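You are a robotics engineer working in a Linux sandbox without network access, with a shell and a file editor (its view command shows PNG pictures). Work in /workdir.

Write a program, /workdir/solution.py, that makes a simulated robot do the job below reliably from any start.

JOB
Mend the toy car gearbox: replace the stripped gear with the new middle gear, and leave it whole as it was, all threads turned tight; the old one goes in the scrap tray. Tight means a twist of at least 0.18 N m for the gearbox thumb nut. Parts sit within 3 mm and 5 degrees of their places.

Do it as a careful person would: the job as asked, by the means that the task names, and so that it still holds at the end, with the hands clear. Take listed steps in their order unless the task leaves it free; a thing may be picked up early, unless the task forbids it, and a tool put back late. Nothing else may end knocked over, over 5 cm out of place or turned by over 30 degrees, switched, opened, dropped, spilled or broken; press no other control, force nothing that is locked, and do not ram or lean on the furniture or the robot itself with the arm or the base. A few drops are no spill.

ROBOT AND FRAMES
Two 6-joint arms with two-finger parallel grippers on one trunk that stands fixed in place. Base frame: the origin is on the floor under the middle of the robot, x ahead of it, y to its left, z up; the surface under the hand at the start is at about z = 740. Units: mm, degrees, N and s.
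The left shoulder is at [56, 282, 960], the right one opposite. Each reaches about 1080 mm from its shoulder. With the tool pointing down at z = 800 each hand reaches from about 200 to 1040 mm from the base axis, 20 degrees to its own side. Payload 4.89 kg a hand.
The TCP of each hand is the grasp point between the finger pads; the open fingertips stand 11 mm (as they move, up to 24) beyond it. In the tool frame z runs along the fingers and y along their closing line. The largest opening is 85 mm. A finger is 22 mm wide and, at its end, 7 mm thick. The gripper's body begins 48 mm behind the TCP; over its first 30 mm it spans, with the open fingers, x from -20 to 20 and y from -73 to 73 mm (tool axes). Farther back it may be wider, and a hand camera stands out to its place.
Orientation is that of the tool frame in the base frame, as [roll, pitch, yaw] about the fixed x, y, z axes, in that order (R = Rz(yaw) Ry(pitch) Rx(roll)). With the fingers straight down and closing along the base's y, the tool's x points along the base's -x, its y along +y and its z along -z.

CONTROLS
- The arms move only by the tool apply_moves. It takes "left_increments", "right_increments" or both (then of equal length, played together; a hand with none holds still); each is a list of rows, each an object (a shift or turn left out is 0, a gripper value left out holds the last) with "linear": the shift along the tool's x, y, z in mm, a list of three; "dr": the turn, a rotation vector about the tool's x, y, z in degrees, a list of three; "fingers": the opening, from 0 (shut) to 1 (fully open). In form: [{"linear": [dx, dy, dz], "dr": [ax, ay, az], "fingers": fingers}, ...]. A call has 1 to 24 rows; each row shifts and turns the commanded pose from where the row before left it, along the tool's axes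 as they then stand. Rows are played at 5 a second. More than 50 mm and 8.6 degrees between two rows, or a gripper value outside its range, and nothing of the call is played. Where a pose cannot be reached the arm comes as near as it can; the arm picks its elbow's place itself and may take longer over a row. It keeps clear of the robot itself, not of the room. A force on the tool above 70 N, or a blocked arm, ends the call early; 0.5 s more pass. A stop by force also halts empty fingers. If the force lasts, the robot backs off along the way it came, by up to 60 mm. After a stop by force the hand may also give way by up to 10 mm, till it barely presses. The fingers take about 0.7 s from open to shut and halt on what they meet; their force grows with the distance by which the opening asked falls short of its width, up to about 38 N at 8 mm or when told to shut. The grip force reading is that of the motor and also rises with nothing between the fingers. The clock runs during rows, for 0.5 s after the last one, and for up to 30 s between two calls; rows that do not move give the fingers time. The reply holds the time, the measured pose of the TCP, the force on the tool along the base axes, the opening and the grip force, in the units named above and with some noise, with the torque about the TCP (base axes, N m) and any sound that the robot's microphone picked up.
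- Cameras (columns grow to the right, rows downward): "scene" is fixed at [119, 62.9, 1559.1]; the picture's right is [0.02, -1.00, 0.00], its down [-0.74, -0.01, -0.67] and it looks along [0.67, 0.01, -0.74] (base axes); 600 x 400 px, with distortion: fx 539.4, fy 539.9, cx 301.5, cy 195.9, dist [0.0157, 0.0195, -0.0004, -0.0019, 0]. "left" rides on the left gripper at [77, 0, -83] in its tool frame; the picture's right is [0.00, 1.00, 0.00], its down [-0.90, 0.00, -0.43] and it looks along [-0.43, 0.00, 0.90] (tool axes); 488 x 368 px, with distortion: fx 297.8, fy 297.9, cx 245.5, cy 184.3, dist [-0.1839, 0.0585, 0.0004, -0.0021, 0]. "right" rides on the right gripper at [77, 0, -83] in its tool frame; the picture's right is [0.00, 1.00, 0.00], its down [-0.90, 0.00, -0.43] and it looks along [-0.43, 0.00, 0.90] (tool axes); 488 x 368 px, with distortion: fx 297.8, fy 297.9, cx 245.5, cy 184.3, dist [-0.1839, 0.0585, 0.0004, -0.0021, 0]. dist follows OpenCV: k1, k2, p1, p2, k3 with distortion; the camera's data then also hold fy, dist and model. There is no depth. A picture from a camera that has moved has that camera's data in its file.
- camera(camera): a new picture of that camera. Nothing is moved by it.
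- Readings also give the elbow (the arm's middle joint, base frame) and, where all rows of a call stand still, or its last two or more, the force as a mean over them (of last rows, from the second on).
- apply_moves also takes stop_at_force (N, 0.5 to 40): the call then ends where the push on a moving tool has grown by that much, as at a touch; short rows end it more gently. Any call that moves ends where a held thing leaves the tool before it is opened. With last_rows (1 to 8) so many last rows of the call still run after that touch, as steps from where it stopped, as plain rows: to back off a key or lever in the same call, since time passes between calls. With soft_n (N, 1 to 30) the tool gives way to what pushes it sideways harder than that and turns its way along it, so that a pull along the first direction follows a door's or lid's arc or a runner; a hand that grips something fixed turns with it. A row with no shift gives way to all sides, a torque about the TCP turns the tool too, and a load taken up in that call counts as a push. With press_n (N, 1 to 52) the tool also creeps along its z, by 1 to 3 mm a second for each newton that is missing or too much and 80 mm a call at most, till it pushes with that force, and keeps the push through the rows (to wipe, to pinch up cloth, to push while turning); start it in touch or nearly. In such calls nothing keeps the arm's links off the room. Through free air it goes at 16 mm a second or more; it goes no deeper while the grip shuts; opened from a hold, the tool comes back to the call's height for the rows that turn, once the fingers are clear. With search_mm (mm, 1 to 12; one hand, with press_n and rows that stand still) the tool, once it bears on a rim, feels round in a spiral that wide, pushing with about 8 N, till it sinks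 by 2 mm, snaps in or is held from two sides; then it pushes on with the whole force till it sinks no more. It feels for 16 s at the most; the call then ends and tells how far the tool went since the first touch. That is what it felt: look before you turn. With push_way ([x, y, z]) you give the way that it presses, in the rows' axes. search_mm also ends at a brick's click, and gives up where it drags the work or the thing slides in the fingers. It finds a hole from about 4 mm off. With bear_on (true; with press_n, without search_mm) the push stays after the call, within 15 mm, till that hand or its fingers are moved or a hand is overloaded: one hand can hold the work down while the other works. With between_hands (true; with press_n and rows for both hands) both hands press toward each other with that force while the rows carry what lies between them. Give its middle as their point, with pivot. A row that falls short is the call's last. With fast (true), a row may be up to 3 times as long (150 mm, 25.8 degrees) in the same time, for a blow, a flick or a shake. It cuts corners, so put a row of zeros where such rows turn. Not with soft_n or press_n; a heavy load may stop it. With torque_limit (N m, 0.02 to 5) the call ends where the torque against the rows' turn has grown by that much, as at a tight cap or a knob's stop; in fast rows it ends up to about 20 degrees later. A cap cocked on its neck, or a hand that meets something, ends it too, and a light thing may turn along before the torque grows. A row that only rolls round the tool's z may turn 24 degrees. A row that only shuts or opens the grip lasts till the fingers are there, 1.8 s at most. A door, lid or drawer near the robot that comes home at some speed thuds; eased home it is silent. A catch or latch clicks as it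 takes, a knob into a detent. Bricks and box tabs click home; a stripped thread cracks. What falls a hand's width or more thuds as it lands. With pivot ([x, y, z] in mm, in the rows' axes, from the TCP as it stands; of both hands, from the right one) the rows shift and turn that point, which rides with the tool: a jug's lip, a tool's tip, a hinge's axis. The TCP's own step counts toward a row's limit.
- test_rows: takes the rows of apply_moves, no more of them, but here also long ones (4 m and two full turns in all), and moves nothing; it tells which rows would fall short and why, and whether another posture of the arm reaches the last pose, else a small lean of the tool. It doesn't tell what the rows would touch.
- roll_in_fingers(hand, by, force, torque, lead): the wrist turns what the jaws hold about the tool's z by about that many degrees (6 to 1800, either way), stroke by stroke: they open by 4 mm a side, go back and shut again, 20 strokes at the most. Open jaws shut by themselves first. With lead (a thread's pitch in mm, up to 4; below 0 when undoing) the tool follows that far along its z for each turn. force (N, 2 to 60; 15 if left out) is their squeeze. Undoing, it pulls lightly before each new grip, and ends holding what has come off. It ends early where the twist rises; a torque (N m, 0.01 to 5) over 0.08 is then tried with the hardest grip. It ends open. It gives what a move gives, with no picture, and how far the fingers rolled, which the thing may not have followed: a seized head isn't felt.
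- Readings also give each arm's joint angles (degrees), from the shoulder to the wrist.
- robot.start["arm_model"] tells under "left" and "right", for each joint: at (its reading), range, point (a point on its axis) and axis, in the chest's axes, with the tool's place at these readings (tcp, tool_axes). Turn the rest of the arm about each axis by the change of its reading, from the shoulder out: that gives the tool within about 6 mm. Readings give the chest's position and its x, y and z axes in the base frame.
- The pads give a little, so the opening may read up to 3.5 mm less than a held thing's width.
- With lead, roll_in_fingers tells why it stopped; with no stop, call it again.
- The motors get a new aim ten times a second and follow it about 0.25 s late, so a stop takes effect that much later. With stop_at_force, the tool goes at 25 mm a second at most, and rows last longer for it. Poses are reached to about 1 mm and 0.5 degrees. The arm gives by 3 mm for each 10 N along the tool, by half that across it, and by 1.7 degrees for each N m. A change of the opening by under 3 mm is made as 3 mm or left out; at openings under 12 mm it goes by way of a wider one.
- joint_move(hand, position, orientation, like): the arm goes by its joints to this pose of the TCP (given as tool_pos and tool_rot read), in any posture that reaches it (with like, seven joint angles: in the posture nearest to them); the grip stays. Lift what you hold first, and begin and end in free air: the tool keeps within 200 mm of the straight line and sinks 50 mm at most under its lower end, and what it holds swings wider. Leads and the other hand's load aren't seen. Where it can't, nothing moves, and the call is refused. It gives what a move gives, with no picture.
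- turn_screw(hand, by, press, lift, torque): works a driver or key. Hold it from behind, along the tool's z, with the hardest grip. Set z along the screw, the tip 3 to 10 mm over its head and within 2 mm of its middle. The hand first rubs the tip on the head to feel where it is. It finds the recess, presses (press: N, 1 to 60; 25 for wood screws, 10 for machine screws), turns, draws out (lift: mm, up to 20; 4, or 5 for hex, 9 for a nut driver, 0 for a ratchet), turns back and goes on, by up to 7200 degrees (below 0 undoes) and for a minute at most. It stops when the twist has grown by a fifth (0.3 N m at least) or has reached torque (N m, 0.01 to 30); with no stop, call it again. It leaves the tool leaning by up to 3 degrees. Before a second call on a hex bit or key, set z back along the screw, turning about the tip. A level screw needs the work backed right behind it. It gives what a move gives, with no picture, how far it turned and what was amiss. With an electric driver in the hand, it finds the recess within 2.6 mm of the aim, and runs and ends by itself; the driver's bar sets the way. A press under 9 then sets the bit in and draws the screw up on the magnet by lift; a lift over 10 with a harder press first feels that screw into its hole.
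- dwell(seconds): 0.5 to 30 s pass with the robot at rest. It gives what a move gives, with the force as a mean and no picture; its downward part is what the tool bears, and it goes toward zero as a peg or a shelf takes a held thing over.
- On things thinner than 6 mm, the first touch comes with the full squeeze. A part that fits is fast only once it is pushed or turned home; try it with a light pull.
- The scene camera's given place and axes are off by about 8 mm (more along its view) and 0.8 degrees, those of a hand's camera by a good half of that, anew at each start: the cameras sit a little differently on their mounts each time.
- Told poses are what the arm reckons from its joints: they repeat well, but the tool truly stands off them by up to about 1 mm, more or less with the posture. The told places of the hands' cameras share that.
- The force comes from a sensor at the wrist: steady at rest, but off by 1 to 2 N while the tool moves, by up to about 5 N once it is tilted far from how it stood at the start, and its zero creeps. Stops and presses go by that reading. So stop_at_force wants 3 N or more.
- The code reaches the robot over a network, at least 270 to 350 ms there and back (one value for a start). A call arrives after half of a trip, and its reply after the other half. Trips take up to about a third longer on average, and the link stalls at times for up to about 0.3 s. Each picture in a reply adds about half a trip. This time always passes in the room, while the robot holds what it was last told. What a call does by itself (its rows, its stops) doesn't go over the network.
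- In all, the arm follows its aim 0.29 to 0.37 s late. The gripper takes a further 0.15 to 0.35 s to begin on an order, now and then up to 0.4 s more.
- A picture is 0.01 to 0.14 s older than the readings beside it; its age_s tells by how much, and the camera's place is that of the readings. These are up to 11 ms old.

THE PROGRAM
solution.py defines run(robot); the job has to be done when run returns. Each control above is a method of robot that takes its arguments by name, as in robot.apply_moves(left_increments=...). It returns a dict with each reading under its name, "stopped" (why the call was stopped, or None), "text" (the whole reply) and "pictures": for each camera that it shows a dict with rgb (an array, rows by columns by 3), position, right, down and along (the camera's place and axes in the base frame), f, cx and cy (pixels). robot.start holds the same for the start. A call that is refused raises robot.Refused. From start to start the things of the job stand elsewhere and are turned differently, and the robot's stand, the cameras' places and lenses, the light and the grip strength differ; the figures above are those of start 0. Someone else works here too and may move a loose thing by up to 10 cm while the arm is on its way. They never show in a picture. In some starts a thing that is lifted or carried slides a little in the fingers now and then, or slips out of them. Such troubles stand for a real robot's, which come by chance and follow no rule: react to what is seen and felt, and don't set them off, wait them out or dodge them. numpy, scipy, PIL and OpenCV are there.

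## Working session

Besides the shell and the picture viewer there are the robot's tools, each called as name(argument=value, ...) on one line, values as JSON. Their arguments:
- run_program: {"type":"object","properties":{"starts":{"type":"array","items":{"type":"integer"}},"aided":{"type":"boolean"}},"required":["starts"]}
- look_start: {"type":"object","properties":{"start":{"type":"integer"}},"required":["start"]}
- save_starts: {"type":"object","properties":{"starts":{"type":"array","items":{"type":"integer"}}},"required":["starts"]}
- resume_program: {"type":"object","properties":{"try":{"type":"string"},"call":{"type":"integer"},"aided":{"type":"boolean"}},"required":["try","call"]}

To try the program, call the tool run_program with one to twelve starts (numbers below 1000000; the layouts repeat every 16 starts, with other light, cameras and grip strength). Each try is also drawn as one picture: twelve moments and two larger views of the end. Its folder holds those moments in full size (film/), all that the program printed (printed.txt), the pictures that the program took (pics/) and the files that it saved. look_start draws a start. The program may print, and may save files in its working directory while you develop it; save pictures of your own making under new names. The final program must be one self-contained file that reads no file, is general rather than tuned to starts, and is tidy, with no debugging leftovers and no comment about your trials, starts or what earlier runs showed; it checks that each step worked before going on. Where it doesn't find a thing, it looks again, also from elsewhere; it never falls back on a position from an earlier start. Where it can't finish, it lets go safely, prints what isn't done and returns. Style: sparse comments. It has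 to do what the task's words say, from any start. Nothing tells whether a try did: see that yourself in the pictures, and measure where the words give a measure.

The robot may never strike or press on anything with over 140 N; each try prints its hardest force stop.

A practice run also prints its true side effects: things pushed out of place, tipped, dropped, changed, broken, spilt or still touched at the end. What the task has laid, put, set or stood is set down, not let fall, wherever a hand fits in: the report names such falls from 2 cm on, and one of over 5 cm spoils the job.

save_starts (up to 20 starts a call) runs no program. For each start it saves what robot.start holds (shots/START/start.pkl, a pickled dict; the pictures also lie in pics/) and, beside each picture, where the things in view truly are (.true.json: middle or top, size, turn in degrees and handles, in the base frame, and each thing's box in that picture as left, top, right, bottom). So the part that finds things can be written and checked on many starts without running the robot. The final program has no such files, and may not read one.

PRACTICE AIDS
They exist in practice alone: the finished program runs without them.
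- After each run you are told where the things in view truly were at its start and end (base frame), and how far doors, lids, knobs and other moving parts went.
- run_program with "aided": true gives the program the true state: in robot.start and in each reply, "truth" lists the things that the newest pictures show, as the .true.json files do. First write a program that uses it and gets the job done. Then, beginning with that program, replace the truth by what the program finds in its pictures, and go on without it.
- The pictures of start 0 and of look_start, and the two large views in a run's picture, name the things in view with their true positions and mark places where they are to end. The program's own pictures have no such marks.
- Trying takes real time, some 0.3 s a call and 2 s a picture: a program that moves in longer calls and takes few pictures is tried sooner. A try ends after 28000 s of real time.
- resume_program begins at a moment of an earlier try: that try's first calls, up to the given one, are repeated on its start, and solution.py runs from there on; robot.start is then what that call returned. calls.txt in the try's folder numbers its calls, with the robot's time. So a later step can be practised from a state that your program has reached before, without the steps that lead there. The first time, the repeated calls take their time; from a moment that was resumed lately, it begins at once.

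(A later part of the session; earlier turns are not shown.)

```bash
cd /workdir && cat src/c_view.py src/d_models.py src/e_fit.py src/f_bench.py
```

```text
# ---------------------------------------------------------------- pictures

WOOD = np.array([195.0, 160.0, 117.0])
SHADES = dict(dark=(-0.5, -0.4, -0.1), white=(0, 0.3, 0.7), yellow=(0, 1, -1), red=(1, -1, 0), blue=(-0.7, 0, 0.7),
              khaki=(1.2, 0, -0.9), grey=(-1, 0, 1))


def finger_links(gap):
    """Corners of the fingers' links in the tool's frame."""
    tip, inner = 24.5 - 13.5 * (gap / FULL_GAP) ** 2.6, gap / 2
    links = [[(11, inner, tip), (11, inner + 8, tip), (11, inner, tip - 40), (11, inner + 11, tip - 40)],
             [(13, inner, tip - 38), (13, inner + 16, tip - 38), (14, inner, tip - 60), (14, inner + 28, tip - 52)],
             [(15, inner + 10, tip - 48), (15, inner + 26, tip - 48), (15, 70, -58), (15, 10, -60)]]
    return [np.array([(sx * x, side * y, z) for x, y, z in link for sx in (-1, 1)]) for link in links for side in (-1, 1)]


def ramp(value, low, high):
    return np.clip((value - low) / (high - low), 0, 1)


class View:
    """A hand camera's picture, with its colours balanced on the table's wood and the fingers masked out."""

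    def __init__(self, hand, picture):
        self.hand = hand
        u, _, v = np.linalg.svd(np.array([picture['right'], picture['down'], picture['along']], float).T)
        self.told = np.array(picture['position'], float), u @ v
        self.focal = np.array([picture['f'], picture.get('fy', picture['f'])], float)
        self.middle = np.array([picture['cx'], picture['cy']], float)
        self.dist = np.array(picture.get('dist', np.zeros(5)), float)
        self.tool = hand.pose
        rgb = cv2.GaussianBlur(np.asarray(picture['rgb'], np.float32), (0, 0), 0.6) + 4
        self.clear = np.ones(rgb.shape[:2], np.uint8)
        for link in finger_links(hand.gap):
            self.hide(self.tool.place(link), 3 if hand.calibrated else 16)
        r, g, b = np.log(rgb).transpose(2, 0, 1)
        wood = (self.clear > 0) & (abs(r - g - 0.2) < 0.13) & (abs(g - b - 0.32) < 0.13) & (g > 4.3)
        self.rgb = rgb * (WOOD / np.median(rgb[wood], 0)).astype(np.float32) if wood.mean() > 0.03 else rgb
        self.colours = self.classify(self.rgb)
        self.shades = {name: self.rgb @ np.float32(mix) for name, mix in SHADES.items()}

    def hide(self, corners, margin):
        hull = cv2.convexHull(np.clip(self.project(corners, widest=np.inf), -2000, 2000).round().astype(np.int32))
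        cv2.fillConvexPoly(self.clear, hull, 0)
        cv2.polylines(self.clear, [hull], True, 0, 2 * margin)

    @staticmethod
    def classify(rgb):
        r, g, b = np.log(rgb).transpose(2, 0, 1)
        warm, light = r - b, rgb.sum(2) / WOOD.sum()
        plain = ramp(abs(warm), 0.34, 0.2)
        red, yellow = ramp(r - g, 0.4, 0.6), ramp(g - b, 0.5, 0.66) * ramp(r - g, 0.42, 0.3)
        wood = ramp(warm, 0.2, 0.32) * ramp(r - g, 0.02, 0.1) * ramp(light, 0.35, 0.5) * (1 - red) * (1 - yellow)
        colours = dict(red=red, yellow=yellow, wood=wood, plain=plain, blue=ramp(warm, -0.3, -0.5),
                       khaki=ramp(warm, 0.25, 0.4) * (1 - red) * (1 - yellow),
                       white=plain * ramp(light, 0.8, 1.1), paper=plain * ramp(light, 0.6, 0.9),
                       dark=ramp(light, 0.75, 0.55) * ramp(abs(warm), 0.6, 0.4))
        return {name: image.astype(np.float32) for name, image in colours.items()}

    def camera(self, nudge=0.0):
        centre, axes = self.told
        mount = self.hand.mount + nudge
        return centre + axes @ mount[:3], axes @ turned(mount[3:])

    def project(self, points, nudge=0.0, widest=2.5):
        centre, axes = self.camera(nudge)
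        local = (points - centre) @ axes
        x, y = np.moveaxis(local[..., :2] / np.maximum(local[..., 2:], 1.0), -1, 0)
        outside = x * x + y * y > widest
        k1, k2, p1, p2, k3 = self.dist
        r2 = np.minimum(x * x + y * y, 2.5)
        k = 1 + r2 * (k1 + r2 * (k2 + r2 * k3))
        bent = np.stack([x * k + 2 * p1 * x * y + p2 * (r2 + 2 * x * x),
                         y * k + p1 * (r2 + 2 * y * y) + 2 * p2 * x * y], -1)
        return np.where(outside[..., None], -1e4, bent * self.focal + self.middle)

    def sample(self, image, pixels):
        """The image's values at the pixels, and which of them show the scene."""
        where = np.moveaxis(pixels[..., ::-1], -1, 0)
        return ndimage.map_coordinates(image, where, order=1), ndimage.map_coordinates(self.clear, where, order=0) > 0


# ---------------------------------------------------------------- what the things look like

@dataclass
class Edge:
    """An outline that runs anticlockwise round something that is strong in one shade."""
    points: np.ndarray
    tangents: np.ndarray
    shade: str
    top: float
    bottom: float

    @staticmethod
    def along(corners, shade, top, bottom=None, spacing=1.5):
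        ring = np.vstack([corners, corners[:1]])
        run = np.r_[0, np.cumsum(apart(ring[1:], ring[:-1]))]
        marks = np.linspace(0, run[-1], int(round(run[-1] / spacing)), endpoint=False)
        before, points, after = (np.stack([np.interp(marks + d, run, c, period=run[-1]) for c in ring.T], -1)
                                 for d in (-0.3, 0, 0.3))
        return Edge(points, (after - before) / apart(after, before)[:, None], shade, top, top if bottom is None else bottom)

    def seen_from(self, eye):
        """Points and tangents of the silhouette: a wall that faces the eye ends at its bottom."""
        d = eye[:2] - self.points
        facing = d[:, 0] * self.tangents[:, 1] > d[:, 1] * self.tangents[:, 0]
        return at(self.points, np.where(facing, self.bottom, self.top)), at(self.tangents, 0)


@dataclass
class Model:
    edges: list
    patches: list  # (colour, weight, height, points): where a colour is expected; weight < 0 where it is not
    period: float = 360.0  # the turn after which it looks the same; 0 if it is round


def circle(radius, centre=(0, 0), n=24):
    return np.array(centre) + radius * way(np.arange(n) * 360 / n)


def oblong(length, width, corner=0.1):
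    return np.vstack([np.array([sx * (length / 2 - corner), sy * (width / 2 - corner)]) + corner * way(np.arange(0, 91, 15) + 90 * k)
                      for k, (sx, sy) in enumerate([(1, 1), (-1, 1), (-1, -1), (1, -1)])])


def border(length, width, spacing):
    return Edge.along(oblong(length, width), '', 0, spacing=spacing).points


def grid(xs, ys):
    return np.stack(np.meshgrid(xs, ys, indexing='ij'), -1).reshape(-1, 2)


def toothed(count, flank, centre=(0, 0), phase=0.0):
    """A gear's outline; flank holds (radius, half width) from root to tip."""
    side = [(r, np.degrees(half / r)) for r, half in flank]
    tooth = [(r, -a) for r, a in side] + side[::-1]
    return np.array(centre) + np.array([r * way(a + phase + 360 * k / count) for k in range(count) for r, a in tooth])


STUDS = np.array([[0, 40.0], [0, -40.0]])
FIRST_PIN, MIDDLE_PIN, DRIVE_PIN, MOTOR = (np.array([x, 0.0]) for x in (-25, 13, 51, -63))
WHEEL_FLANK = [(25.5, 1.9), (28, 1.3), (30, 0.5)]
PINION_FLANK = [(7.5, 1.3), (10, 1.3), (12, 0.4)]
TOOTH = 360 / 28


def wheel(shade, top, bottom=None, centre=(0, 0)):
    return Edge.along(toothed(28, WHEEL_FLANK, centre), shade, top, bottom)


def pinion(shade):
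    return Edge.along(toothed(10, PINION_FLANK, phase=18), shade, 20)


def bore(shade, top, centre=(0, 0), radius=3.0):
    return Edge.along(circle(radius, centre)[::-1], shade, top, spacing=0.8)


def nut_edges(top, centre=(0, 0)):
    return [Edge.along(circle(12.3, centre), 'yellow', top), bore('yellow', top, centre)]


def case(top):
    return Edge.along(oblong(178, 104, 4), 'dark', top, 0, spacing=2.5)


def gear_patches(colour):
    return [(colour, 1, 8, np.vstack([circle(23, n=14), circle(17, n=8)])), (colour, -1, 8, circle(37, n=20))]


def case_patches(top):
    return [('dark', 1, top, grid([-82, -35, 25, 82], [-45, -30, 30, 45])), ('dark', -1, top, border(192, 118, 25))]


HUB = ('red', 1, 55, circle(7, DRIVE_PIN, 6))
CLOSED_BOX = Model([case(45), *nut_edges(62, STUDS[0]), *nut_edges(62, STUDS[1])],
                   [('yellow', 1.5, 58, np.vstack([circle(7, stud, 5) for stud in STUDS])), HUB, *case_patches(45)])
COVERED_BOX = Model([case(45), bore('red', 56, DRIVE_PIN)], [HUB, *case_patches(45)])
OPEN_BOX = Model([case(6)], [('blue', 1, 16, FIRST_PIN + 20 * way(np.arange(90, 271, 20))), *case_patches(6)])
COVER = Model([case(39), *(bore('white', 39, stud, 3.5) for stud in STUDS)],
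              [('dark', 1, 39, grid([-20, 20, 70], [-15, 15])), *case_patches(39)])
NUT = Model(nut_edges(17), [('yellow', 1, 15, circle(8, n=8)), ('yellow', -1, 10, circle(22, n=12))], 0)
NEW_GEAR = Model([wheel('white', 8), pinion('white'), bore('white', 20)],
                 [gear_patches('white')[0], ('white', -1, 8, circle(37, n=20)), ('wood', 1, 4, circle(40, n=20))], 180)
OLD_GEAR = Model([wheel('khaki', 8), pinion('khaki')], gear_patches('khaki'), 180)
DRIVE_GEAR = Model([wheel('red', 8), bore('red', 28)], gear_patches('red'), TOOTH)
TRAY = Model([Edge.along(oblong(105, 130, 10), 'grey', 22, spacing=3)],
             [('plain', 1, 20, border(88, 113, 20)), ('white', -0.3, 4, border(60, 80, 40)),
              ('wood', 1.5, 14, border(126, 151, 18))], 180)
LEAFLET_HEIGHT, LEAFLET_LEAN, LEAFLET_WIDTH = 265.0, 0.51, 420.0
LEAFLET = Model([], [(colour, weight, z, grid(xs, [(z or -24) * LEAFLET_LEAN])) for colour, weight, z, xs in (
    ('wood', 1, 0, np.linspace(-200, 200, 13)), ('paper', 1, 12, np.linspace(-200, 200, 14)), ('paper', -0.3, 12, [-224, 224]),
    ('dark', 1, 60, [-175, -150, -125, 35, 55, 80, 125, 150, 180]), ('paper', 0.6, 104, np.linspace(-200, 200, 10)),
    ('blue', 0.3, 184, [-60, -35]), ('red', 0.3, 180, [140, 165]))])


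# ---------------------------------------------------------------- finding things

def colour_map(views, colour, points):
    """From -1 (not this colour) to 1 at each point; near 0 where no view shows it."""
    total, count = 0.0, 0.2
    for view in views:
        value, seen = view.sample(view.colours[colour], view.project(points))
        total, count = total + (2 * value - 1) * seen, count + seen
    return total / count


def search(views, model, middle, span, cell, yaws, z=TABLE, shun=()):
    """The flat pose within span of middle whose patches match best, and its score (1 at most)."""
    n = np.ceil(np.broadcast_to(span, 2) / cell).astype(int)
    pad = int(max(apart(points, (0, 0)).max() for *_, points in model.patches) / cell) + 2
    cells = np.stack(np.meshgrid(*(middle[k] + cell * np.arange(-n[k] - pad, n[k] + pad + 1) for k in (0, 1)), indexing='ij'), -1)
    maps = {key: colour_map(views, key[0], at(cells, z + key[1])).astype(np.float32)
            for key in {(colour, height) for colour, _, height, _ in model.patches}}
    places = cells[pad:-pad, pad:-pad]
    barred = sum((apart(places, point) < radius) * 9.0 for point, radius in shun)
    best = -np.inf, None
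    for yaw in yaws:
        score = np.zeros(places.shape[:2], np.float32)
        for colour, weight, height, points in model.patches:
            for i, j in np.round(points @ turned(UP * yaw)[:2, :2].T / cell).astype(int) + pad:
                score += maps[colour, height][i:i + score.shape[0], j:j + score.shape[1]] * (weight / len(points))
        score = ndimage.uniform_filter(score, 3) / sum(abs(patch[1]) for patch in model.patches) - barred
        peak = np.unravel_index(score.argmax(), score.shape)
        if score[peak] > best[0]:
            best = score[peak], Pose.flat(places[peak], yaw, z)
    return best[1], float(best[0])


def nudged(pose, change, frame):
    """The pose shifted and turned about its origin, along the axes of frame."""
    return Pose(pose.origin + frame @ change[:3], turned(frame @ change[3:6]) @ pose.axes)


def outline(view, model, pose):
    eye = pose.inverse().place(view.camera()[0])
    return [(edge.shade, *edge.seen_from(eye)) for edge in model.edges]


def across(view, pose, points, tangents):
    """Pixels of outline points and the outward directions there."""
    pixels = view.project(pose.place(points))
    dx, dy = (view.project(pose.place(points + 0.2 * tangents)) - pixels).T
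    return pixels, np.stack([-dy, dx], -1) / np.maximum(np.hypot(dx, dy), 1e-9)[:, None]


def settle(views, model, pose, changes, frame=np.eye(3)):
    """Of the changed poses, the one whose outline has the most contrast."""
    poses = [nudged(pose, change, frame) for change in changes]
    origins, axes = np.array([p.origin for p in poses]), np.array([p.axes for p in poses])
    score = np.zeros(len(poses))
    for view in views:
        for shade, points, tangents in outline(view, model, pose):
            outward = across(view, pose, points, tangents)[1] * 1.3
            pixels = view.project(points @ axes.transpose(0, 2, 1) + origins[:, None])
            (inside, a), (outside, b) = (view.sample(view.shades[shade], pixels + k * outward) for k in (-1, 1))
            score += (np.tanh((inside - outside) / 40) * a * b).sum(1)
    return poses[score.argmax()]


def spread(*ranges):
    """All combinations of changes, given (half range, step) for x, y, z and the three turns."""
    values = [np.arange(-half, half + 1e-6, step) if half else [0.0] for half, step in ranges]
    return np.stack(np.meshgrid(*values, indexing='ij'), -1).reshape(-1, len(values))


def edges_near(view, model, pose, reach):
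    """For each visible outline point: the point, its outward direction, the pixel of its edge and that edge's weight."""
    offsets = np.arange(-reach - 1.5, reach + 1.6, 0.5)
    found = []
    for shade, points, tangents in outline(view, model, pose):
        pixels, outward = across(view, pose, points, tangents)
        values, seen = view.sample(view.shades[shade], pixels[:, None] + outward[:, None] * offsets[:, None])
        drop = values[:, :-4] - values[:, 4:]
        peak = (drop * np.exp(-0.5 * (offsets[2:-2] / reach) ** 2))[:, 1:-1].argmax(1) + 1
        a, b, c = (drop[np.arange(len(drop)), peak + k] for k in (-1, 0, 1))
        offset = offsets[peak + 2] + 0.5 * np.clip((a - c) / np.minimum(2 * (a - 2 * b + c), -1e-6), -1, 1)
        parts = points, outward, pixels + outward * offset[:, None], ramp(b, 4, 22)
        found.append([part[seen.all(1)] for part in parts])
    return [np.concatenate(parts) for parts in zip(*found)]


FLAT = (20, 20, 0, 0, 0, 20)


def fit(views, model, pose, freedom=FLAT, frame=np.eye(3), reaches=(4, 2.5, 2), mount=(0,) * 6):
    """Pull the model's outline onto the pictures' edges. freedom and mount tell how far the pose and the camera's
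    mount may be off. Returns the pose, the share of the visible outline that fits, and the mount's correction."""
    sigma = np.array([*freedom, *mount], float)
    free, x = np.flatnonzero(sigma), np.zeros(12)
    hand, given, share = views[0].hand, views[0].hand.mount, 0.0
    for reach in reaches:
        found = [edges_near(view, model, nudged(pose, x, frame), reach) for view in views]
        strength = np.concatenate([f[3] for f in found])
        if len(strength) < 20:
            return pose, 0.0

        def misses(x):
            moved, nudge = nudged(pose, x, frame), given + x[6:] - hand.mount
            return np.concatenate([((view.project(moved.place(points), nudge) - pixels) * outward).sum(1)
                                   for view, (points, outward, pixels, _) in zip(views, found)])

        slopes = np.stack([(misses(x + 0.01 * np.eye(12)[k]) - misses(x)) / 0.01 for k in free], 1)
        for scale in (reach, reach / 2, reach / 4):
            miss = misses(x)
            weighted = slopes.T * (0.3 * strength / (1 + (miss / scale) ** 2) ** 2)
            x[free] -= np.linalg.solve(weighted @ slopes + np.diag(sigma[free] ** -2), weighted @ miss + x[free] / sigma[free] ** 2)
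        share = float(np.mean(strength * (abs(misses(x)) < 1.1)))
        hand.mount = given + x[6:]
    return nudged(pose, x, frame), share


# ---------------------------------------------------------------- the table and what stands on it

@dataclass(eq=False)
class Part:
    name: str
    model: Model
    blocks: list  # (outline, height) of its bulk; the first is its footprint
    handle: tuple = (0, 0, 0)  # where the TCP goes, in its own frame
    width: float = 0.0  # between the pads
    opening: float = FULL_GAP
    turns: tuple = (0,)  # the tool's yaws, against its own, at which it is taken
    pose: Pose = None
    grip: Pose = None  # its pose in the tool's frame while it is held
    seat: np.ndarray = None  # its place in the gearbox
    seated: bool = False

    @property
    def footprint(self):
        outline = self.blocks[0][0]
        return np.vstack([Edge.along(outline * k, '', 0, spacing=8).points for k in (1, 0.75, 0.5, 0.25)])

    @property
    def corners(self):
        return np.vstack([at(outline, z) for outline, height in self.blocks[:1] for z in (0, height)])

    def grip_at(self, turn):
        return Pose(np.array(self.handle, float), down(turn)).inverse()


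CELL = 4.0
CELLS = np.stack(np.meshgrid(np.arange(100, 1200, CELL), np.arange(-700, 700, CELL), indexing='ij'), -1)
CLUTTER_HEIGHT = 80.0
CAMERA_AND_BODY = np.vstack([at(grid([55, 78, 100], [-22, 0, 22]), -58), at(grid([-20, 20], [-73, -45, 0, 45, 73]), -48),
                             at(grid([-65], [-25, 25]), -85), at(circle(48, n=12), -90)])


def cells_of(points):
    index = np.round((points[..., :2] - CELLS[0, 0]) / CELL).astype(int)
    return tuple(np.moveaxis(np.clip(index, 0, np.array(CELLS.shape[:2]) - 1), -1, 0))


def covered(pose, outline, margin=0.0):
    mask = np.zeros(CELLS.shape[:2], np.uint8)
    cv2.fillConvexPoly(mask, np.stack(cells_of(pose.place(at(outline, 0)))[::-1], -1).astype(np.int32), 1)
    return ndimage.distance_transform_edt(mask == 0) * CELL <= margin if margin else mask > 0


class Bench:
    """Where the table is bare and how high things stand on it."""

    def __init__(self, views, parts, leaflet):
        self.parts = parts
        wood, seen = np.zeros((2, *CELLS.shape[:2]))
        for view in views:
            value, shown = view.sample(view.colours['wood'], view.project(at(CELLS, TABLE)))
            wood, seen = wood + value * shown, seen + shown
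        movable = np.any([covered(part.pose, part.blocks[0][0], 18) for part in parts if part.pose], 0)
        self.bare = (wood > 0.45 * seen) | movable
        self.fixed = np.where((wood > 0.7) | movable, TABLE, TABLE + CLUTTER_HEIGHT)
        if leaflet:
            x, y, _ = np.moveaxis(leaflet.inverse().place(at(CELLS, TABLE)), -1, 0)
            under = (abs(x) < LEAFLET_WIDTH / 2 + 14) & (y > -10) & (y < 205)
            self.fixed[under] = TABLE + np.minimum((y[under] + 10) / LEAFLET_LEAN, LEAFLET_HEIGHT)
            self.bare &= ~under

    def standing(self, without=()):
        return [part for part in self.parts if part.pose and not part.grip and part not in without]

    def heights(self, without=()):
        heights = self.fixed.copy()
        for part in self.standing(without):
            for outline, height in part.blocks:
                mask = covered(part.pose, outline)
                heights[mask] = np.maximum(heights[mask], part.pose.origin[2] + height)
        return ndimage.maximum_filter(heights, 3)

    def lowest(self, hand, stops, gap, without=()):
        """For each (point, yaw), the TCP height at which hand, arm or load would touch something."""
        heights = self.heights(without)
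        shape = [CAMERA_AND_BODY, *finger_links(gap)]
        if hand.load:
            shape.append(hand.load.grip.place(at(hand.load.footprint, 0)))
        shape, lows = np.vstack(shape), []
        for point, yaw in stops:
            points = np.vstack([Pose(point, down(yaw)).place(shape), hand.underside(point)])
            lows.append(point[2] + (heights[cells_of(points)] - points[:, 2]).max())
        return np.array(lows)

    def room(self, without=()):
        """Distance from each cell to the nearest thing or edge."""
        free = self.bare.copy()
        for part in self.standing(without):
            free &= ~covered(part.pose, part.blocks[0][0])
        return ndimage.distance_transform_edt(free) * CELL
```

```bash
cd /workdir && cat src/g_job.py src/y_hooks.py src/z_debug.py
```

```text
# ---------------------------------------------------------------- the job

HIGH = 1150.0
SURVEYS = [[(480, 330, 90), (430, 90, 180), (730, 110, 90)], [(620, 300, 180), (600, 0, 135), (760, 300, 45)]]
HOVER = 42.0
PITCH = 1.0
THREAD_TURN = 2270.0  # from the seat to the end of the stud
TIGHT = 0.235  # N m: well over the twist asked for, well under what strips the thread


class Job:
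    def __init__(self, robot):
        self.hands = [Hand(robot, name) for name in ('left', 'right')]
        self.views = [View(hand, robot.start['pictures'][hand.name]) for hand in self.hands]
        outline, disc = oblong(178, 104, 4), circle(30)
        pegs = [(circle(6, stud), 53) for stud in STUDS] + [(circle(5, DRIVE_PIN), 52), (circle(5, MIDDLE_PIN), 42)]
        gear = dict(blocks=[(disc, 8), (circle(12), 20)], handle=(0, 0, 34), width=23, opening=36, turns=range(18, 360, 36))
        self.box = Part('gearbox', CLOSED_BOX, [(outline, 12), (disc + FIRST_PIN, 32), *pegs])
        self.tray = Part('scrap tray', TRAY, [(oblong(105, 130, 10), 22)])
        self.new = Part('new gear', NEW_GEAR, seat=at(MIDDLE_PIN, 18), **gear)
        self.old = Part('stripped gear', OLD_GEAR, seat=at(MIDDLE_PIN, 18), seated=True, **gear)
        self.drive = Part('drive gear', DRIVE_GEAR, [(disc, 8), (circle(11), 32)], (0, 0, 35), 21, 36, range(0, 360, 15),
                          seat=at(DRIVE_PIN, 28), seated=True)
        self.cover = Part('cover', COVER, [(outline, 39), (circle(19, MOTOR), 98)], (*MOTOR, 72), 36.5, 58, range(0, 360, 15),
                          seat=at((0, 0), 6), seated=True)
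        self.nuts = [Part('thumb nut', NUT, [(circle(13), 17)], (0, 0, 30), 25.5, 40, range(0, 360, 15),
                          seat=at(stud, 45), seated=True) for stud in STUDS]
        self.parts = [self.box, self.tray, self.new, self.old, self.drive, self.cover, *self.nuts]
        self.bench = self.leaflet = self.main = None
        self.busy = list(self.hands)

    # ---- moving

    def withdraw(self, hand):
        if not hand.load:
            clear = hand.within_reach(at(hand.aim, max(hand.aim[2], 900)))
            hand.go((clear, hand.yaw), (hand.within_reach(at(hand.aim, HIGH)), hand.yaw), (at((400, 520 * hand.side), HIGH), 180))
        self.busy = [other for other in self.busy if other is not hand]

    def use(self, hand):
        for other in self.busy:
            if other is not hand:
                self.withdraw(other)
        self.busy = [hand]
        return hand

    def travel(self, hand, goal, yaw, gap=None):
        """Go to goal over everything in the way; a load is carried low."""
        start, goal = hand.aim, hand.within_reach(goal)
        first, last = (hand.wrist_yaw(p, hand.wrist(p, a)) for p, a in ((start, hand.yaw), (goal, yaw)))
        n = int(max(apart(start, goal) / 12, abs(last - first) / 7.5)) + 2
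        points, yaws = np.linspace(start, goal, n), np.linspace(first, last, n)
        need = self.bench.lowest(hand, zip(points, yaws), max(gap or 0, hand.gap)) + (6 if hand.load else 10)
        need = ndimage.maximum_filter1d(need, 3)
        if hand.load:
            run = apart(points, start)
            points[:, 2] = np.maximum(start[2] - run, goal[2] - run[::-1])
        z = np.maximum(points[:, 2], np.minimum(np.maximum.accumulate(need), np.maximum.accumulate(need[::-1])[::-1]))
        stops = [(hand.within_reach(at(point, height)), a) for point, height, a in zip(points, z, yaws)]
        if not hand.load and abs(last - first) / n < 2.5:
            stops = stops[:-1:3] + stops[-1:]
        if hand.go(*stops, step=15 if hand.load else 40, gap=gap):
            raise Setback(f'the {hand.name} arm was stopped on its way')

    def best_yaw(self, hand, point, yaws, gap, without=(), liked=None):
        """Of the yaws, one that the wrist allows and that leaves room at point, near the liked one."""
        yaws = np.array([yaw for yaw in yaws if abs(hand.wrist(point, yaw)) < WRIST_RANGE - 10])
        room = point[2] - self.bench.lowest(hand, [(point, yaw) for yaw in yaws], gap, without)
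        effort = abs(hand.wrist(point, yaws) - hand.wrist(hand.aim, hand.yaw)) / 400
        if liked is not None:
            effort = effort + abs(wrap(yaws - liked[0], liked[1])) / 15
        return yaws[np.argmax(np.minimum(room, 4) * 3 - effort)]

    # ---- seeing

    def place_box(self, pose):
        self.box.pose = pose
        for part in self.parts:
            if part.seated:
                part.pose = self.seat_of(part)

    def seat_of(self, part):
        return self.box.pose @ Pose(part.seat, np.eye(3))

    def survey(self):
        wanted = {self.box: np.arange(0, 360, 5), self.new: [0], self.tray: np.arange(0, 180, 5)}
        middle, span = np.array([650.0, 0]), (420, 480)
        for stands in SURVEYS:
            for hand in self.hands:
                self.use(hand).go((hand.within_reach(at(hand.aim, HIGH)), hand.yaw))
                for x, y, yaw in stands:
                    hand.go((hand.within_reach(at((x, y * hand.side), HIGH)), yaw * hand.side))
                    self.views.append(hand.look())
            found = {part: search(self.views, part.model, middle, span, 4, yaws) for part, yaws in wanted.items()}
            missing = [part.name for part, (_, score) in found.items() if score < 0.3]
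            if not missing:
                break
        else:
            raise Trouble(f'found no {" and no ".join(missing)}')
        self.new.pose, self.tray.pose = found[self.new][0], found[self.tray][0]
        self.place_box(found[self.box][0])
        leaflet, score = search(self.views, LEAFLET, middle, span, 6, np.arange(0, 360, 2))
        self.leaflet = leaflet if score > 0.3 else None
        self.bench = Bench(self.views, self.parts, self.leaflet)

    def calibrate(self, hand):
        """Learn how the hand's camera sits, from four sides of the gearbox."""
        for _ in range(3):
            views, box = [], self.box.pose
            for yaw in sorted(box.yaw + np.arange(0, 360, 90), key=lambda yaw: hand.wrist(box.origin, yaw)):
                yaw = hand.wrist_yaw(box.origin, np.clip(hand.wrist(box.origin, yaw), -WRIST_RANGE, WRIST_RANGE))
                self.travel(self.use(hand), at(box.origin, 930 if len(views) % 2 else 870), yaw, FULL_GAP)
                views.append(hand.look())
            pose, score = search(views, self.box.model, box.origin, 130, 2, np.arange(0, 360, 3))
            pose, share = fit(views, self.box.model, pose, reaches=(16, 10, 6, 3, 2), mount=(5, 5, 5, 0.6, 0.6, 0.6))
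            if score > 0.3 and share > 0.55:
                self.place_box(pose)
                hand.calibrated = True
                return views
            hand.mount = np.zeros(6)
            self.look_about(hand, self.box)
        raise Trouble(f'could not calibrate the {hand.name} camera')

    def refine(self, views, part, pose):
        model = part.model
        if model.edges[0].shade in ('dark', 'grey'):
            return fit(views, model, pose, reaches=(8, 5, 3, 2))
        spin = (TOOTH / 2, TOOTH / 8) if model.period else (0, 0)
        pose = settle(views, model, pose, spread((3, 0.75), (3, 0.75), (0, 0), (0, 0), (0, 0), spin))
        if model.period > TOOTH:
            pose = fit(views, model, pose, reaches=(2,))[0]
            pose = settle(views, model, pose, [np.r_[0, 0, 0, 0, 0, k * TOOTH] for k in range(-7, 7)])
        return fit(views, model, pose, (20, 20, 0, 0, 0, 20 if model.period else 0), reaches=(2.5, 2))

    def spot(self, views, part, span=130):
        """Look for the part in the views, near where it was. Tells whether it is there."""
        was = part.pose
        yaws = was.yaw + (np.arange(-45, 46, 3) if part.model.edges[0].shade in ('dark', 'grey') else np.zeros(1))
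        twins = [(other.pose.origin, 15) for other in self.bench.standing([part]) if other.model is part.model]
        pose, score = search(views, part.model, was.origin, span, 2, yaws, was.origin[2], twins)
        tries = [self.refine(views, part, start) for start in ([pose, was] if score > 0.3 else [was])]
        pose, share = max(tries, key=lambda found: found[1])
        if share < 0.55:
            return False
        if part is self.box:
            self.place_box(pose)
        part.pose = pose
        return True

    def look_about(self, hand, part):
        """Find a part that is not where it was, from higher up and from other sides."""
        was = part.pose.origin
        for z, wrist in ((980, 0), (980, 100), (1060, -100)):
            self.travel(hand, at(was, z), hand.wrist_yaw(was, wrist), None if hand.load else FULL_GAP)
            if self.spot([self.scene_view(hand)], part, 240):
                return
        raise Trouble(f'lost sight of the {part.name}')

    def scene_view(self, hand):
        view = hand.look()
        if hand.load:
            self.check_grip(view, hand.load)
            view.hide((view.tool @ hand.load.grip).place(hand.load.corners), 4)
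        return view

    def check_grip(self, view, part):
        """Measure how the part sits in the fingers."""
        if part is self.old:
            return
        pose, frame = view.tool @ part.grip, view.tool.axes
        spin = 2 if part.model.period else 0
        pose, share = fit([view], part.model, pose, (1, 0.5, 0.7, 0.3, 1, spin), frame, (3, 2, 2))
        if share > 0.4:
            part.grip = view.tool.inverse() @ pose

    def inspect(self, hand, part, height=130):
        """Look at the gearbox or the tray from above."""
        for _ in range(3):
            was = part.pose.origin
            point = hand.within_reach(at(was, TABLE + height))
            self.travel(hand, point, self.best_yaw(hand, point, part.pose.yaw + np.arange(0, 360, 45), FULL_GAP), FULL_GAP)
            view = hand.look()
            if not self.spot([view], part):
                self.look_about(hand, part)
            elif apart(part.pose.origin, was) < 25:
                return view
        raise Setback(f'the {part.name} does not stay in view')

    # ---- taking and putting

    def hand_for(self, *points):
        """The main hand if it reaches all the points, else the other one if that does."""
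        for hand in sorted(self.hands, key=lambda hand: hand is not self.main):
            if min(hand.spare(point, 830) for point in points) > 0:
                return hand
        return None

    def take_hold(self, hand, part):
        """Find the part, come down round it and shut the fingers."""
        if not self.use(hand).calibrated:
            self.calibrate(hand)
        for _ in range(5):
            handle = part.pose.place(part.handle)
            if hand.spare(handle, 830) < -3:
                raise Setback(f'the {part.name} is out of reach')
            own = [part] + ([self.box] + [p for p in self.parts if p.seated] if part.seated else [])
            liked = (self.box.pose.yaw, 180) if part.seated else None
            liked = (part.pose.yaw, 360) if part is self.cover else None if part.model is NUT else liked
            yaw = self.best_yaw(hand, handle, part.pose.yaw + np.array(part.turns), part.opening, own, liked)
            self.travel(hand, handle + UP * HOVER, yaw, part.opening)
            view, target = hand.look(), self.box if part.seated else part
            if not self.spot([view], target):
                self.look_about(hand, target)
            elif apart(part.pose.place(part.handle), handle) < 12:
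                break
        else:
            raise Setback(f'the {part.name} does not stay in view')
        turn = min(part.turns, key=lambda turn: abs(wrap(part.pose.yaw + turn - yaw)))
        grip, handle = part.grip_at(turn), part.pose.place(part.handle)
        hand.idle_force = hand.force
        hand.go((at(handle, min(hand.aim[2], handle[2] + HOVER)), part.pose.yaw + turn), step=15)
        if not hand.lower(handle[2] + 14, step=5):
            hand.steer(grip, part.pose)
            hand.lower(handle[2], step=3)
        if hand.pose.origin[2] > handle[2] + 2.5:
            hand.shift(UP * 30)
            raise Setback(f'the fingers met something over the {part.name}')
        hand.fingers(0)
        if abs(hand.gap - part.width) > 2.5:
            hand.fingers(part.opening)
            hand.shift(UP * HOVER)
            raise Setback(f'the fingers did not close on the {part.name}')

    def lift(self, hand, part):
        grip = hand.pose.inverse() @ part.pose
        grip.origin[1] -= grip.place(part.handle)[1]
        part.grip, part.seated, hand.load = grip, False, part
        clear = self.bench.lowest(hand, [(hand.aim, hand.yaw)], hand.gap)[0] + 7
        if hand.go((at(hand.aim, max(clear, hand.aim[2] + 8)), hand.yaw), step=6):
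            raise Setback(f'the {part.name} does not come up')

    def let_go(self, hand, rise=HOVER):
        part, hand.load = hand.load, None
        pose, part.grip = hand.pose @ part.grip, None
        part.pose = Pose.flat(pose.origin, pose.yaw, pose.origin[2])
        hand.fingers(part.opening)
        hand.shift(UP * rise, step=15)

    def bring(self, hand, target, above):
        """Carry the load till it hangs that far above the target pose, or higher if things are in the way."""
        tool = target @ hand.load.grip.inverse()
        self.travel(hand, tool.origin + UP * above, tool.yaw)

    def touch_down(self, hand, target):
        """Lower the load onto the target pose. Returns how far above it the load stopped."""
        def above():
            return (hand.pose @ hand.load.grip).origin[2] - target.origin[2]
        hand.lower(hand.aim[2] - above() - 2.5)
        return above()

    def free_spot(self, hands, part, near, yaws):
        """A pose on the bare table, near that point, where the hands can put the part and take it again."""
        room = self.bench.room([part])
        if part.model is NUT and self.cover.seated:
            kept = self.free_spot(hands, self.cover, self.box.pose.origin, self.box.pose.yaw + np.arange(-90, 91, 15))
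            room = np.minimum(room, ndimage.distance_transform_edt(~covered(kept, self.cover.blocks[0][0])) * CELL)
        places = CELLS[::2, ::2][room[::2, ::2] > 20]
        lanes = np.vstack([np.linspace(self.box.pose.origin, other.pose.origin, 12) for other in (self.new, self.tray)])
        in_lane = ndimage.distance_transform_edt(~np.any([apart(CELLS, point) < 10 for point in lanes], 0)) * CELL
        options = []
        for yaw in yaws:
            axes = turned(UP * yaw)[:2, :2]
            under = cells_of(places[:, None] + part.footprint @ axes.T)
            margin, lane = room[under].min(1), in_lane[under].min(1)
            handles = places + axes @ part.handle[:2]
            spare = np.min([hand.spare(handles, 850) for hand in hands], 0)
            cost = apart(places, near) + abs(yaw - np.median(yaws)) + 5 * np.maximum(38 - margin, 0) + 1.5 * np.maximum(35 - lane, 0)
            cost += 2 * np.maximum(40 - spare, 0)
            options += [(cost[k], Pose.flat(places[k], yaw)) for k in np.argsort(np.where((margin > 14) & (spare > 0), cost, np.inf))[:60:4]
< truncated lines 281-289 >
...f set_aside(self, hand, hands=None):
        """Put the load on the table, where those hands reach it."""
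        part = hand.load
        for _ in range(3):
            now = hand.pose @ part.grip
            turns = np.arange(-90, 91, 15 if part is self.cover else 45)
            target = self.free_spot(hands or [hand], part, now.origin, now.yaw + turns)
            self.bring(hand, target, 10)
            if self.touch_down(hand, target) < 7:
                self.let_go(hand)
                part.pose.origin[2] = TABLE
                return
            self.bench.bare &= ~covered(target, part.blocks[0][0])
            hand.shift(UP * 15)
        raise Trouble(f'could not set the {part.name} down')

    def fetch(self, part, goal):
        """Take the part with a hand that also reaches goal, passing it over the table if need be."""
        handle = part.pose.place(part.handle)
        hand = self.hand_for(handle, goal)
        if not hand:
            giver, hand = self.hand_for(handle), self.hand_for(goal)
            if not giver or not hand:
                raise Trouble(f'the {part.name} or its place is out of reach')
            self.take_hold(giver, part)
            self.lift(giver, part)
            self.set_aside(giver, [giver, hand])
        self.take_hold(hand, part)
        self.lift(hand, part)
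        return hand

    def persist(self, step, *args):
        """Do a step, and again after each setback."""
        for _ in range(8):
            try:
                return step(*args)
            except Setback as setback:
                print(f'{setback}; trying again')
                self.free_hands()
        raise Trouble('too many setbacks')

    def free_hands(self):
        for hand in self.hands:
            try:
                if hand.load:
                    self.set_aside(hand)
            except Dropped:
                part = hand.load
                self.let_go(hand)
                part.pose.origin[2] = TABLE

    # ---- threads

    def free_arc(self, hand):
        """The wrist angles between which the hand can turn on the spot."""
        wrists = np.arange(-WRIST_RANGE, WRIST_RANGE + 1, 6)
        own = [self.box] + [part for part in self.parts if part.seated or part in self.nuts]
        room = hand.aim[2] - self.bench.lowest(hand, [(hand.aim, hand.wrist_yaw(hand.aim, w)) for w in wrists], 36, own)
        arcs, count = ndimage.label(room > 8)
        if not count:
            raise Trouble('no room to turn the thumb nut')
        free = wrists[arcs == arcs[np.argmin(abs(wrists - hand.wrist(hand.aim, hand.yaw)) + 1e3 * (arcs == 0))]]
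        return free[0], free[-1]

    def regrip(self, hand, wrist, centre):
        """Open, swing the wrist to that angle and shut again with the TCP at centre."""
        shift = hand.aim_axes.T @ (centre - hand.aim)
        turn = hand.wrist(hand.aim, hand.yaw) - wrist
        hand.play([{'linear': (shift * UP).tolist()}, {'fingers': 34 / FULL_GAP}, {'linear': (shift * (1 - UP)).tolist()},
                   *hand.roll_rows(turn), {}, {}])
        hand.idle_force = hand.force

    def clamp(self, hand, nut, push):
        hand.play([{'fingers': 0}, {'linear': [0, 0, float(push * GIVE[2])]}, {}, {}])
        if abs(hand.gap - nut.width) > 2.5:
            hand.fingers(nut.opening)
            hand.shift(UP * HOVER)
            raise Setback('the fingers lost the thumb nut')

    def unscrew(self, nut):
        """Undo the nut in long strokes of the wrist; ends holding it over its stud."""
        hand = self.hand_for(nut.pose.origin)
        if not hand:
            raise Trouble('the thumb nut is out of reach')
        self.take_hold(hand, nut)
        low, high = self.free_arc(hand)
        centre, done = nut.pose.place(nut.handle), 0.0
        while done < THREAD_TURN + 1400:
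            self.regrip(hand, low, centre + UP * PITCH * min(done, THREAD_TURN) / 360)
            turn = high - low
            self.clamp(hand, nut, -turn / 360 * PITCH / GIVE[2] / 2 if done else 11)
            if not done:
                # Pressed down, the gearbox does not turn with the nut while that is tight.
                hand.play(hand.roll_rows(-48, 6) + [{'linear': [0, 0, float(-12 * GIVE[2])]}])
                turn -= 48
            hand.play(hand.roll_rows(-turn))
            done += high - low
            if done > THREAD_TURN + 200:
                hand.shift(UP * 4, step=2, still=3)
                if hand.force[2] - hand.idle_force[2] > -1.6:
                    nut.pose = Pose.flat(hand.pose.origin, 0, hand.pose.origin[2] - nut.handle[2])
                    self.lift(hand, nut)
                    return hand
                hand.shift(-UP * 4, step=2)
        raise Trouble('the thumb nut does not come off')

    def run_down(self, hand, nut):
        """Turn the nut from the stud's end till it meets the cover."""
        low, high = self.free_arc(hand)
        seat, done = self.seat_of(nut).place(nut.handle), 0.0
        while done < THREAD_TURN + 1800:
            self.regrip(hand, high, seat + UP * PITCH * max(THREAD_TURN + 100 - done, 0) / 360)
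            self.clamp(hand, nut, 5)
            quick = np.clip(THREAD_TURN - 350 - done, 0, high - low)
            for turn, step in ((quick, 24), (high - low - quick, 5)):
                if turn and hand.play(hand.roll_rows(turn, step), torque_limit=0.12 if step > 5 else 0.09):
                    return
            done += high - low
        hand.fingers(nut.opening)
        raise Setback('the thumb nut does not take on its thread')

    def tighten(self, hand, nut):
        """Press the gearbox to the table through the nut, and turn in small steps till the twist is there."""
        low, high = self.free_arc(hand)
        seat = self.seat_of(nut).place(nut.handle)
        for push in (11, 13, 15, 15):
            self.regrip(hand, min(high, max(hand.wrist(hand.aim, hand.yaw), low + 110)), at(hand.aim, seat[2]))
            zero = hand.twist(5)
            self.clamp(hand, nut, push)
            twist, done = 0.0, 0.0
            while twist < TIGHT and done < 70 and hand.pose.origin[2] > seat[2] - 4:
                step = np.clip((TIGHT + 0.02 - twist) * 65, 3, 9)
                hand.play(hand.roll_rows(step, 4.5))
                twist, done = hand.twist(1 if twist < 0.05 else 3) - zero, done + step
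            hand.play([{'linear': [0, 0, -2], 'dr': [0, 0, -3]}])
            if twist >= TIGHT and hand.pose.origin[2] > seat[2] - 4:
                hand.fingers(nut.opening)
                hand.shift(UP * HOVER, step=15)
                return
        raise Trouble('the thumb nut does not get tight')

    # ---- steps

    def remove(self, part):
        if part.seated:
            hand = self.unscrew(part) if part.model is NUT else self.fetch(part, part.pose.origin)
            self.set_aside(hand)

    def scrap(self):
        hand = self.fetch(self.old, self.tray_spot(self.hand_for(self.tray.pose.origin) or self.main))
        for _ in range(3):
            was = self.tray.pose.origin
            target = Pose.flat(self.tray_spot(hand), 0, TABLE + 4)
            point = target.origin + UP * self.old.handle[2]
            yaw = self.best_yaw(hand, point, range(0, 360, 15), self.old.opening, [self.tray])
            self.travel(hand, point + UP * 45, yaw)
            if not self.spot([self.scene_view(hand)], self.tray):
                self.look_about(hand, self.tray)
            elif apart(self.tray.pose.origin, was) < 25:
                break
        target = Pose.flat(self.tray_spot(hand), (hand.pose @ self.old.grip).yaw, TABLE + 4)
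        hand.steer(self.old.grip, target)
        if self.touch_down(hand, target) > 7:
            hand.shift(UP * 25)
            raise Setback('the stripped gear does not go into the tray')
        self.let_go(hand)

    def tray_spot(self, hand):
        spots = self.tray.pose.place(at(grid([0, -10, 10], [0, -10, 10, -20, 20]), 0))
        return spots[np.argmax(np.minimum(hand.spare(spots, 830), 15))]

    def put_in(self, part):
        """Bring the part to its seat in the gearbox. Returns the hand, which still holds it."""
        hand = self.fetch(part, self.seat_of(part).place(part.handle))
        for _ in range(4):
            target = self.aligned_seat(hand, part)
            self.bring(hand, target, 0)
            view = self.scene_view(hand)
            if part is not self.cover and not self.spot([view], self.box):
                self.look_about(hand, self.box)
                continue
            was, target = target, self.aligned_seat(hand, part)
            if apart(was.origin, target.origin) > 8:
                continue
            hand.steer(part.grip, target)
            if self.touch_down(hand, target) < (3 if part.model is not NUT else 7.6):
                return hand
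            hand.go((at(hand.aim, view.tool.origin[2]), hand.yaw), step=6)
        raise Setback(f'the {part.name} does not go into its place')

    def aligned_seat(self, hand, part):
        """The part's seat, turned in any way that looks the same and suits the hand."""
        seat, period = self.seat_of(part), part.model.period
        offset = (hand.pose @ part.grip).yaw - hand.pose.yaw
        turns = np.arange(0, 360, 15 if part.model is NUT else TOOTH if period <= 180 else 360)
        if len(turns) > 1:
            gear = part.model is not NUT
            if part is self.new:
                turns = turns[abs(wrap(turns, 36)) < 6]
            yaw = self.best_yaw(hand, seat.place(part.handle), seat.yaw + turns - offset, part.opening,
                                [self.box] + [p for p in self.parts if p.seated], (seat.yaw, 180) if gear else None)
            return Pose.flat(seat.origin, yaw + offset, seat.origin[2])
        return seat

    def install(self, part):
        hand = self.put_in(part)
        if part.model is NUT:
            hand.load, part.grip = None, None
            part.seated, part.pose = True, self.seat_of(part)
            self.run_down(hand, part)
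            self.tighten(hand, part)
        else:
            self.let_go(hand)
            part.seated = True
        if part is self.cover:
            self.box.model = COVERED_BOX
        self.inspect(hand, self.box)

    def work(self):
        self.survey()
        self.main = max(self.hands, key=lambda hand: min(hand.spare(part.pose.place(part.handle), 830)
                                                         for part in (self.cover, self.drive, *self.nuts)))
        self.bench = Bench(self.views + self.calibrate(self.main), self.parts, self.leaflet)
        self.box.model = COVERED_BOX
        for part in (*self.nuts, self.cover):
            self.persist(self.remove, part)
        self.box.model = OPEN_BOX
        self.persist(self.remove, self.drive)
        self.persist(self.scrap)
        for part in (self.new, self.drive, self.cover, *self.nuts):
            self.persist(self.install, part)


def run(robot):
    job = Job(robot)
    try:
        job.work()
    except Trouble as trouble:
        print(f'Not done: {trouble}')
        job.free_hands()
    for hand in job.busy:
        job.withdraw(hand)


# ======== development hooks (not part of the final program)
def _p(p): return '(%.1f %.1f %.1f y%.1f t%.1f)' % (*p.origin, p.yaw, p.tilt) if p is not None else None
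_names = {id(v): k for k, v in list(globals().items()) if isinstance(v, Model)}
def _hook(name, show):
    f = globals()[name]
    def g(*a, **k):
        r = f(*a, **k); SPY.note('   ', name, show(a, k, r)); return r
    globals()[name] = g
_hook('fit', lambda a, k, r: '%s %s -> %s share %.2f' % (_names.get(id(a[1])), _p(a[2]), _p(r[0]), r[1]))
_hook('search', lambda a, k, r: '%s -> %s score %.2f' % (_names.get(id(a[1])), _p(r[0]), r[1]))
def _method(name):
    f = getattr(Job, name)
    def g(self, *a, **k):
        tag = name + ' ' + ' '.join(getattr(x, 'name', '') for x in a if hasattr(x, 'name'))
        SPY.note('>>', tag); old, SPY.tag = SPY.tag, ('calib' if name == 'calibrate' else tag)
        try: return f(self, *a, **k)
        except (Setback, Trouble) as e: SPY.note('!!', name, repr(e)); raise
        finally: SPY.tag = old
    setattr(Job, name, g)
for _n in ('survey', 'calibrate', 'look_about', 'inspect', 'take_hold', 'lift', 'set_aside', 'unscrew', 'run_down', 'tighten', 'scrap', 'put_in', 'let_go', 'touch_down'):
    if hasattr(Job, _n): _method(_n)
_cg = Job.check_grip
def _cg2(self, view, part):
    SPY.shots[-1].update(held=part.name, grip=(part.grip.origin.copy(), part.grip.axes.copy()))
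    return _cg(self, view, part)
Job.check_grip = _cg2
_lk = Hand.look
def _lk2(self):
    v = _lk(self); SPY.shots[-1].update(mount=self.mount.copy(), calibrated=self.calibrated); return v
Hand.look = _lk2


# ======== development wrapper (not part of the final program)
import pickle, time, traceback
class _Spy:
    def __init__(s, robot):
        s.r = robot; s.start = robot.start; s.Refused = robot.Refused; s.shots = []; s.last = robot.start; s.n = 0; s.truth = robot.start.get('truth'); s.tag = ''
        s.log = open('log.txt', 'w')
        for c in ('left', 'right', 'scene'):
            s.shots.append(dict(n=0, tag='start', cam=c, pic=robot.start['pictures'][c], truth=robot.start.get('truth'), read={k: v for k, v in robot.start.items() if k not in ('pictures', 'truth', 'text')}))
    def note(s, *a):
        print(*a, file=s.log); s.log.flush()
    def camera(s, camera):
        r = s.r.camera(camera=camera); s.n += 1; s.truth = r.get('truth')
        s.shots.append(dict(n=s.n, tag=s.tag, cam=camera, pic=r['pictures'][camera], truth=r.get('truth'), read={k: v for k, v in s.last.items() if k not in ('pictures', 'truth', 'text')}))
        s.note(s.n, 'camera', camera, [(t['name'][-9:], *[int(v) for v in t['centre']], int(t['yaw']), t.get('tilt')) for t in (s.truth or []) if 'centre' in t and any(k in t['name'] for k in ('base', ' gear', 'nut', 'cover', 'tray'))])
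        return r
    def apply_moves(s, **kw):
        r = s.r.apply_moves(**kw); s.n += 1; s.last = r
        h = 'left' if 'left_increments' in kw else 'right'
        j = lambda k: ' '.join(str(v) for v in r[h + k])
        extra = [x for x in r['text'].split('\n') if not x.startswith(('left_', 'right_', 'time', 'chest', 'left joints', 'right joints', 'stopped'))]
        s.note(s.n, h[0].upper(), r['time'], len(kw[h + '_increments']), 'P', j('_tool_pos'), 'R', j('_tool_rot'), 'F', j('_mean force' if h + '_mean force' in r else '_wrist_force'), 'T', j('_ft_torque'), 'gap', r[h + '_finger_gap'], r[h + '_grasp_force'], (r['stopped'] or '')[:260], extra or '')
        return r
    def __getattr__(s, k): return getattr(s.r, k)
_run = run
def run(robot):
    spy = _Spy(robot); globals()['SPY'] = spy
    try: _run(spy)
    except Exception: traceback.print_exc(); print(traceback.format_exc())
    finally: pickle.dump(spy.shots, open('shots.pkl', 'wb'))
```

```bash
cd /workdir && sed -n 275,292p src/g_job.py && cat dev/lib.py && cat dev/build.sh && dev/build.sh && wc -l solution.py
```

```text
            margin, lane = room[under].min(1), in_lane[under].min(1)
            handles = places + axes @ part.handle[:2]
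            spare = np.min([hand.spare(handles, 850) for hand in hands], 0)
            cost = apart(places, near) + abs(yaw - np.median(yaws)) + 5 * np.maximum(38 - margin, 0) + 1.5 * np.maximum(35 - lane, 0)
            cost += 2 * np.maximum(40 - spare, 0)
            options += [(cost[k], Pose.flat(places[k], yaw)) for k in np.argsort(np.where((margin > 14) & (spare > 0), cost, np.inf))[:60:4]
                        if margin[k] > 14 and spare[k] > 0]
        for _, pose in sorted(options, key=lambda option: option[0]):
            tool = pose @ (part.grip or part.grip_at(0)).inverse()
            if (abs(hands[0].wrist(tool.origin, tool.yaw)) < WRIST_RANGE - 10
                    and self.bench.lowest(hands[0], [(tool.origin, tool.yaw)], part.opening, [part])[0] < tool.origin[2] + 2):
                return pose
        raise Trouble(f'no room on the table for the {part.name}')

    def set_aside(self, hand, hands=None):
        """Put the load on the table, where those hands reach it."""
        part = hand.load
        for _ in range(3):
import sys,pickle,glob,types,numpy as np,cv2,os
def load(*parts):
    m=types.ModuleType('sol'); sys.modules['sol']=m
    src=''.join(open(f'/workdir/src/{p}').read() for p in sorted(os.listdir('/workdir/src')) if p.endswith('.py') and p[0] in parts)
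    open('/tmp/sol_cat.py','w').write(src); exec(compile(src,'/tmp/sol_cat.py','exec'),m.__dict__); return m
class Run:
    def __init__(s,m,d):
        s.m=m; S=pickle.load(open(d+'/shots.pkl','rb'))
        if isinstance(S[0],tuple): S=[dict(n=i,tag=t[0],cam=t[1],pic=t[2]['pictures'][t[1]],truth=t[2].get('truth'),read=t[3]) for i,t in enumerate(S)]
        s.shots=S; st=pickle.load(open('/workdir/shots/0/start.pkl','rb'))
        s.robot=types.SimpleNamespace(start=st); s.hands={n:m.Hand(s.robot,n) for n in('left','right')}
        s.T={}
        for x in S:
            for t in x['truth'] or []: s.T.setdefault(t['name'],t)
    def view(s,x):
        if isinstance(x,int): x=s.shots[x]
        h=s.hands[x['cam']]; h.reply=x['read']; return s.m.View(h,x['pic'])
    def tagged(s,*tags): return [s.view(x) for x in s.shots if x['tag'] in tags and x['cam']!='scene']
    def pose(s,name,z=740.):
        t=s.T[name]; return s.m.Pose.flat(t['centre'][:2],t['yaw'],z)
def runs(pat): return sorted(glob.glob('/workdir/runs/'+pat),key=lambda d:int(d.split('start')[1]))
def tile(ims,cols,out='/tmp/m1.png'):
    ims=[np.clip(i,0,255).astype(np.uint8) for i in ims]
    H=max(i.shape[0] for i in ims);W=max(i.shape[1] for i in ims)
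    ims=[cv2.copyMakeBorder(i,0,H-i.shape[0],0,W-i.shape[1],0) for i in ims]
    while len(ims)%cols: ims.append(ims[0]*0)
    cv2.imwrite(out,np.vstack([np.hstack(ims[i:i+cols]) for i in range(0,len(ims),cols)])[...,::-1])
def classes(v):
    c=v.colours; o=np.zeros_like(v.rgb)
    for k,col in dict(wood=(140,90,40),yellow=(255,255,0),red=(255,0,0),blue=(0,0,255),white=(255,255,255),dark=(0,90,0)).items(): o+=c[k][...,None]*np.array(col)
    return o*(0.4+0.6*v.clear[...,None])
def draw(m,v,model,pose,sc=2,crop=None):
    o=cv2.resize(np.clip(v.rgb*0.9,0,255),None,fx=sc,fy=sc,interpolation=cv2.INTER_CUBIC); P=[]
    for sh,p,t in m.outline(v,model,pose):
        px=(v.project(pose.place(p))+0.5)*sc-0.5; P+=list(px)
        for q in np.round(px).astype(int):
            if 0<=q[0]<o.shape[1] and 0<=q[1]<o.shape[0]: o[q[1],q[0]]=(0,255,0); 
    if crop:
        c=np.clip(np.median(P,0).astype(int)-crop//2,0,np.array(o.shape[1::-1])-crop); o=o[c[1]:c[1]+crop,c[0]:c[0]+crop]
    return o
def err(m,p,t,per=360): return '%5.1f %5.1f %6.1f'%(*(p.origin-t.origin)[:2],m.wrap(p.yaw-t.yaw,per))
def calib(m,r):
    C=r.tagged('calib'); t=r.pose('gearbox base')
    p,s=m.search(C,m.CLOSED_BOX,t.origin,30,2,t.yaw+np.arange(-9,10,3))
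    p,sh=m.fit(C,m.CLOSED_BOX,p,reaches=(16,10,6,3,2),mount=(5,5,5,.6,.6,.6)); C[0].hand.calibrated=True
    return p
def rect(m,v,pose,z,w,h,res,c=(0,0)):
    X,Y=np.meshgrid(np.arange(-w/2,w/2,res)+c[0],np.arange(h/2,-h/2,-res)+c[1]); px=v.project(pose.place(np.stack([X,Y,X*0+z],-1))).astype(np.float32)
    return cv2.remap(np.clip(v.rgb*0.9,0,255),px[...,0],px[...,1],cv2.INTER_CUBIC)
def dots(o,pts,w,h,res,c=(0,0),col=(0,255,0)):
    for x,y in pts:
        i,j=int(round((h/2+c[1]-y)/res)),int(round((x-c[0]+w/2)/res))
        if 0<=i<o.shape[0]-1 and 0<=j<o.shape[1]-1: o[i:i+2,j:j+2]=col
    return o
def old(m,d):
    r0=Run(m,'/workdir/runs/016_start2'); calib(m,r0); r=Run(m,'/workdir/runs/'+d+'_start2'); r.hands['left'].mount=r0.hands['left'].mount; r.hands['left'].calibrated=True; return r
def tpose(m,x,name,z=740.,k=0):
    t=[t for t in x['truth'] if t['name']==name][k]; return m.Pose.flat(t['centre'][:2],t['yaw'],z)
#!/bin/bash
cd /workdir/src
if [ "$1" = final ]; then cat [a-x]_*.py > ../solution.py; else cat [a-z]_*.py > ../solution.py; fi
cd ..; python3 -c "import solution" && wc -l solution.py
1257 solution.py
1257 solution.py
```

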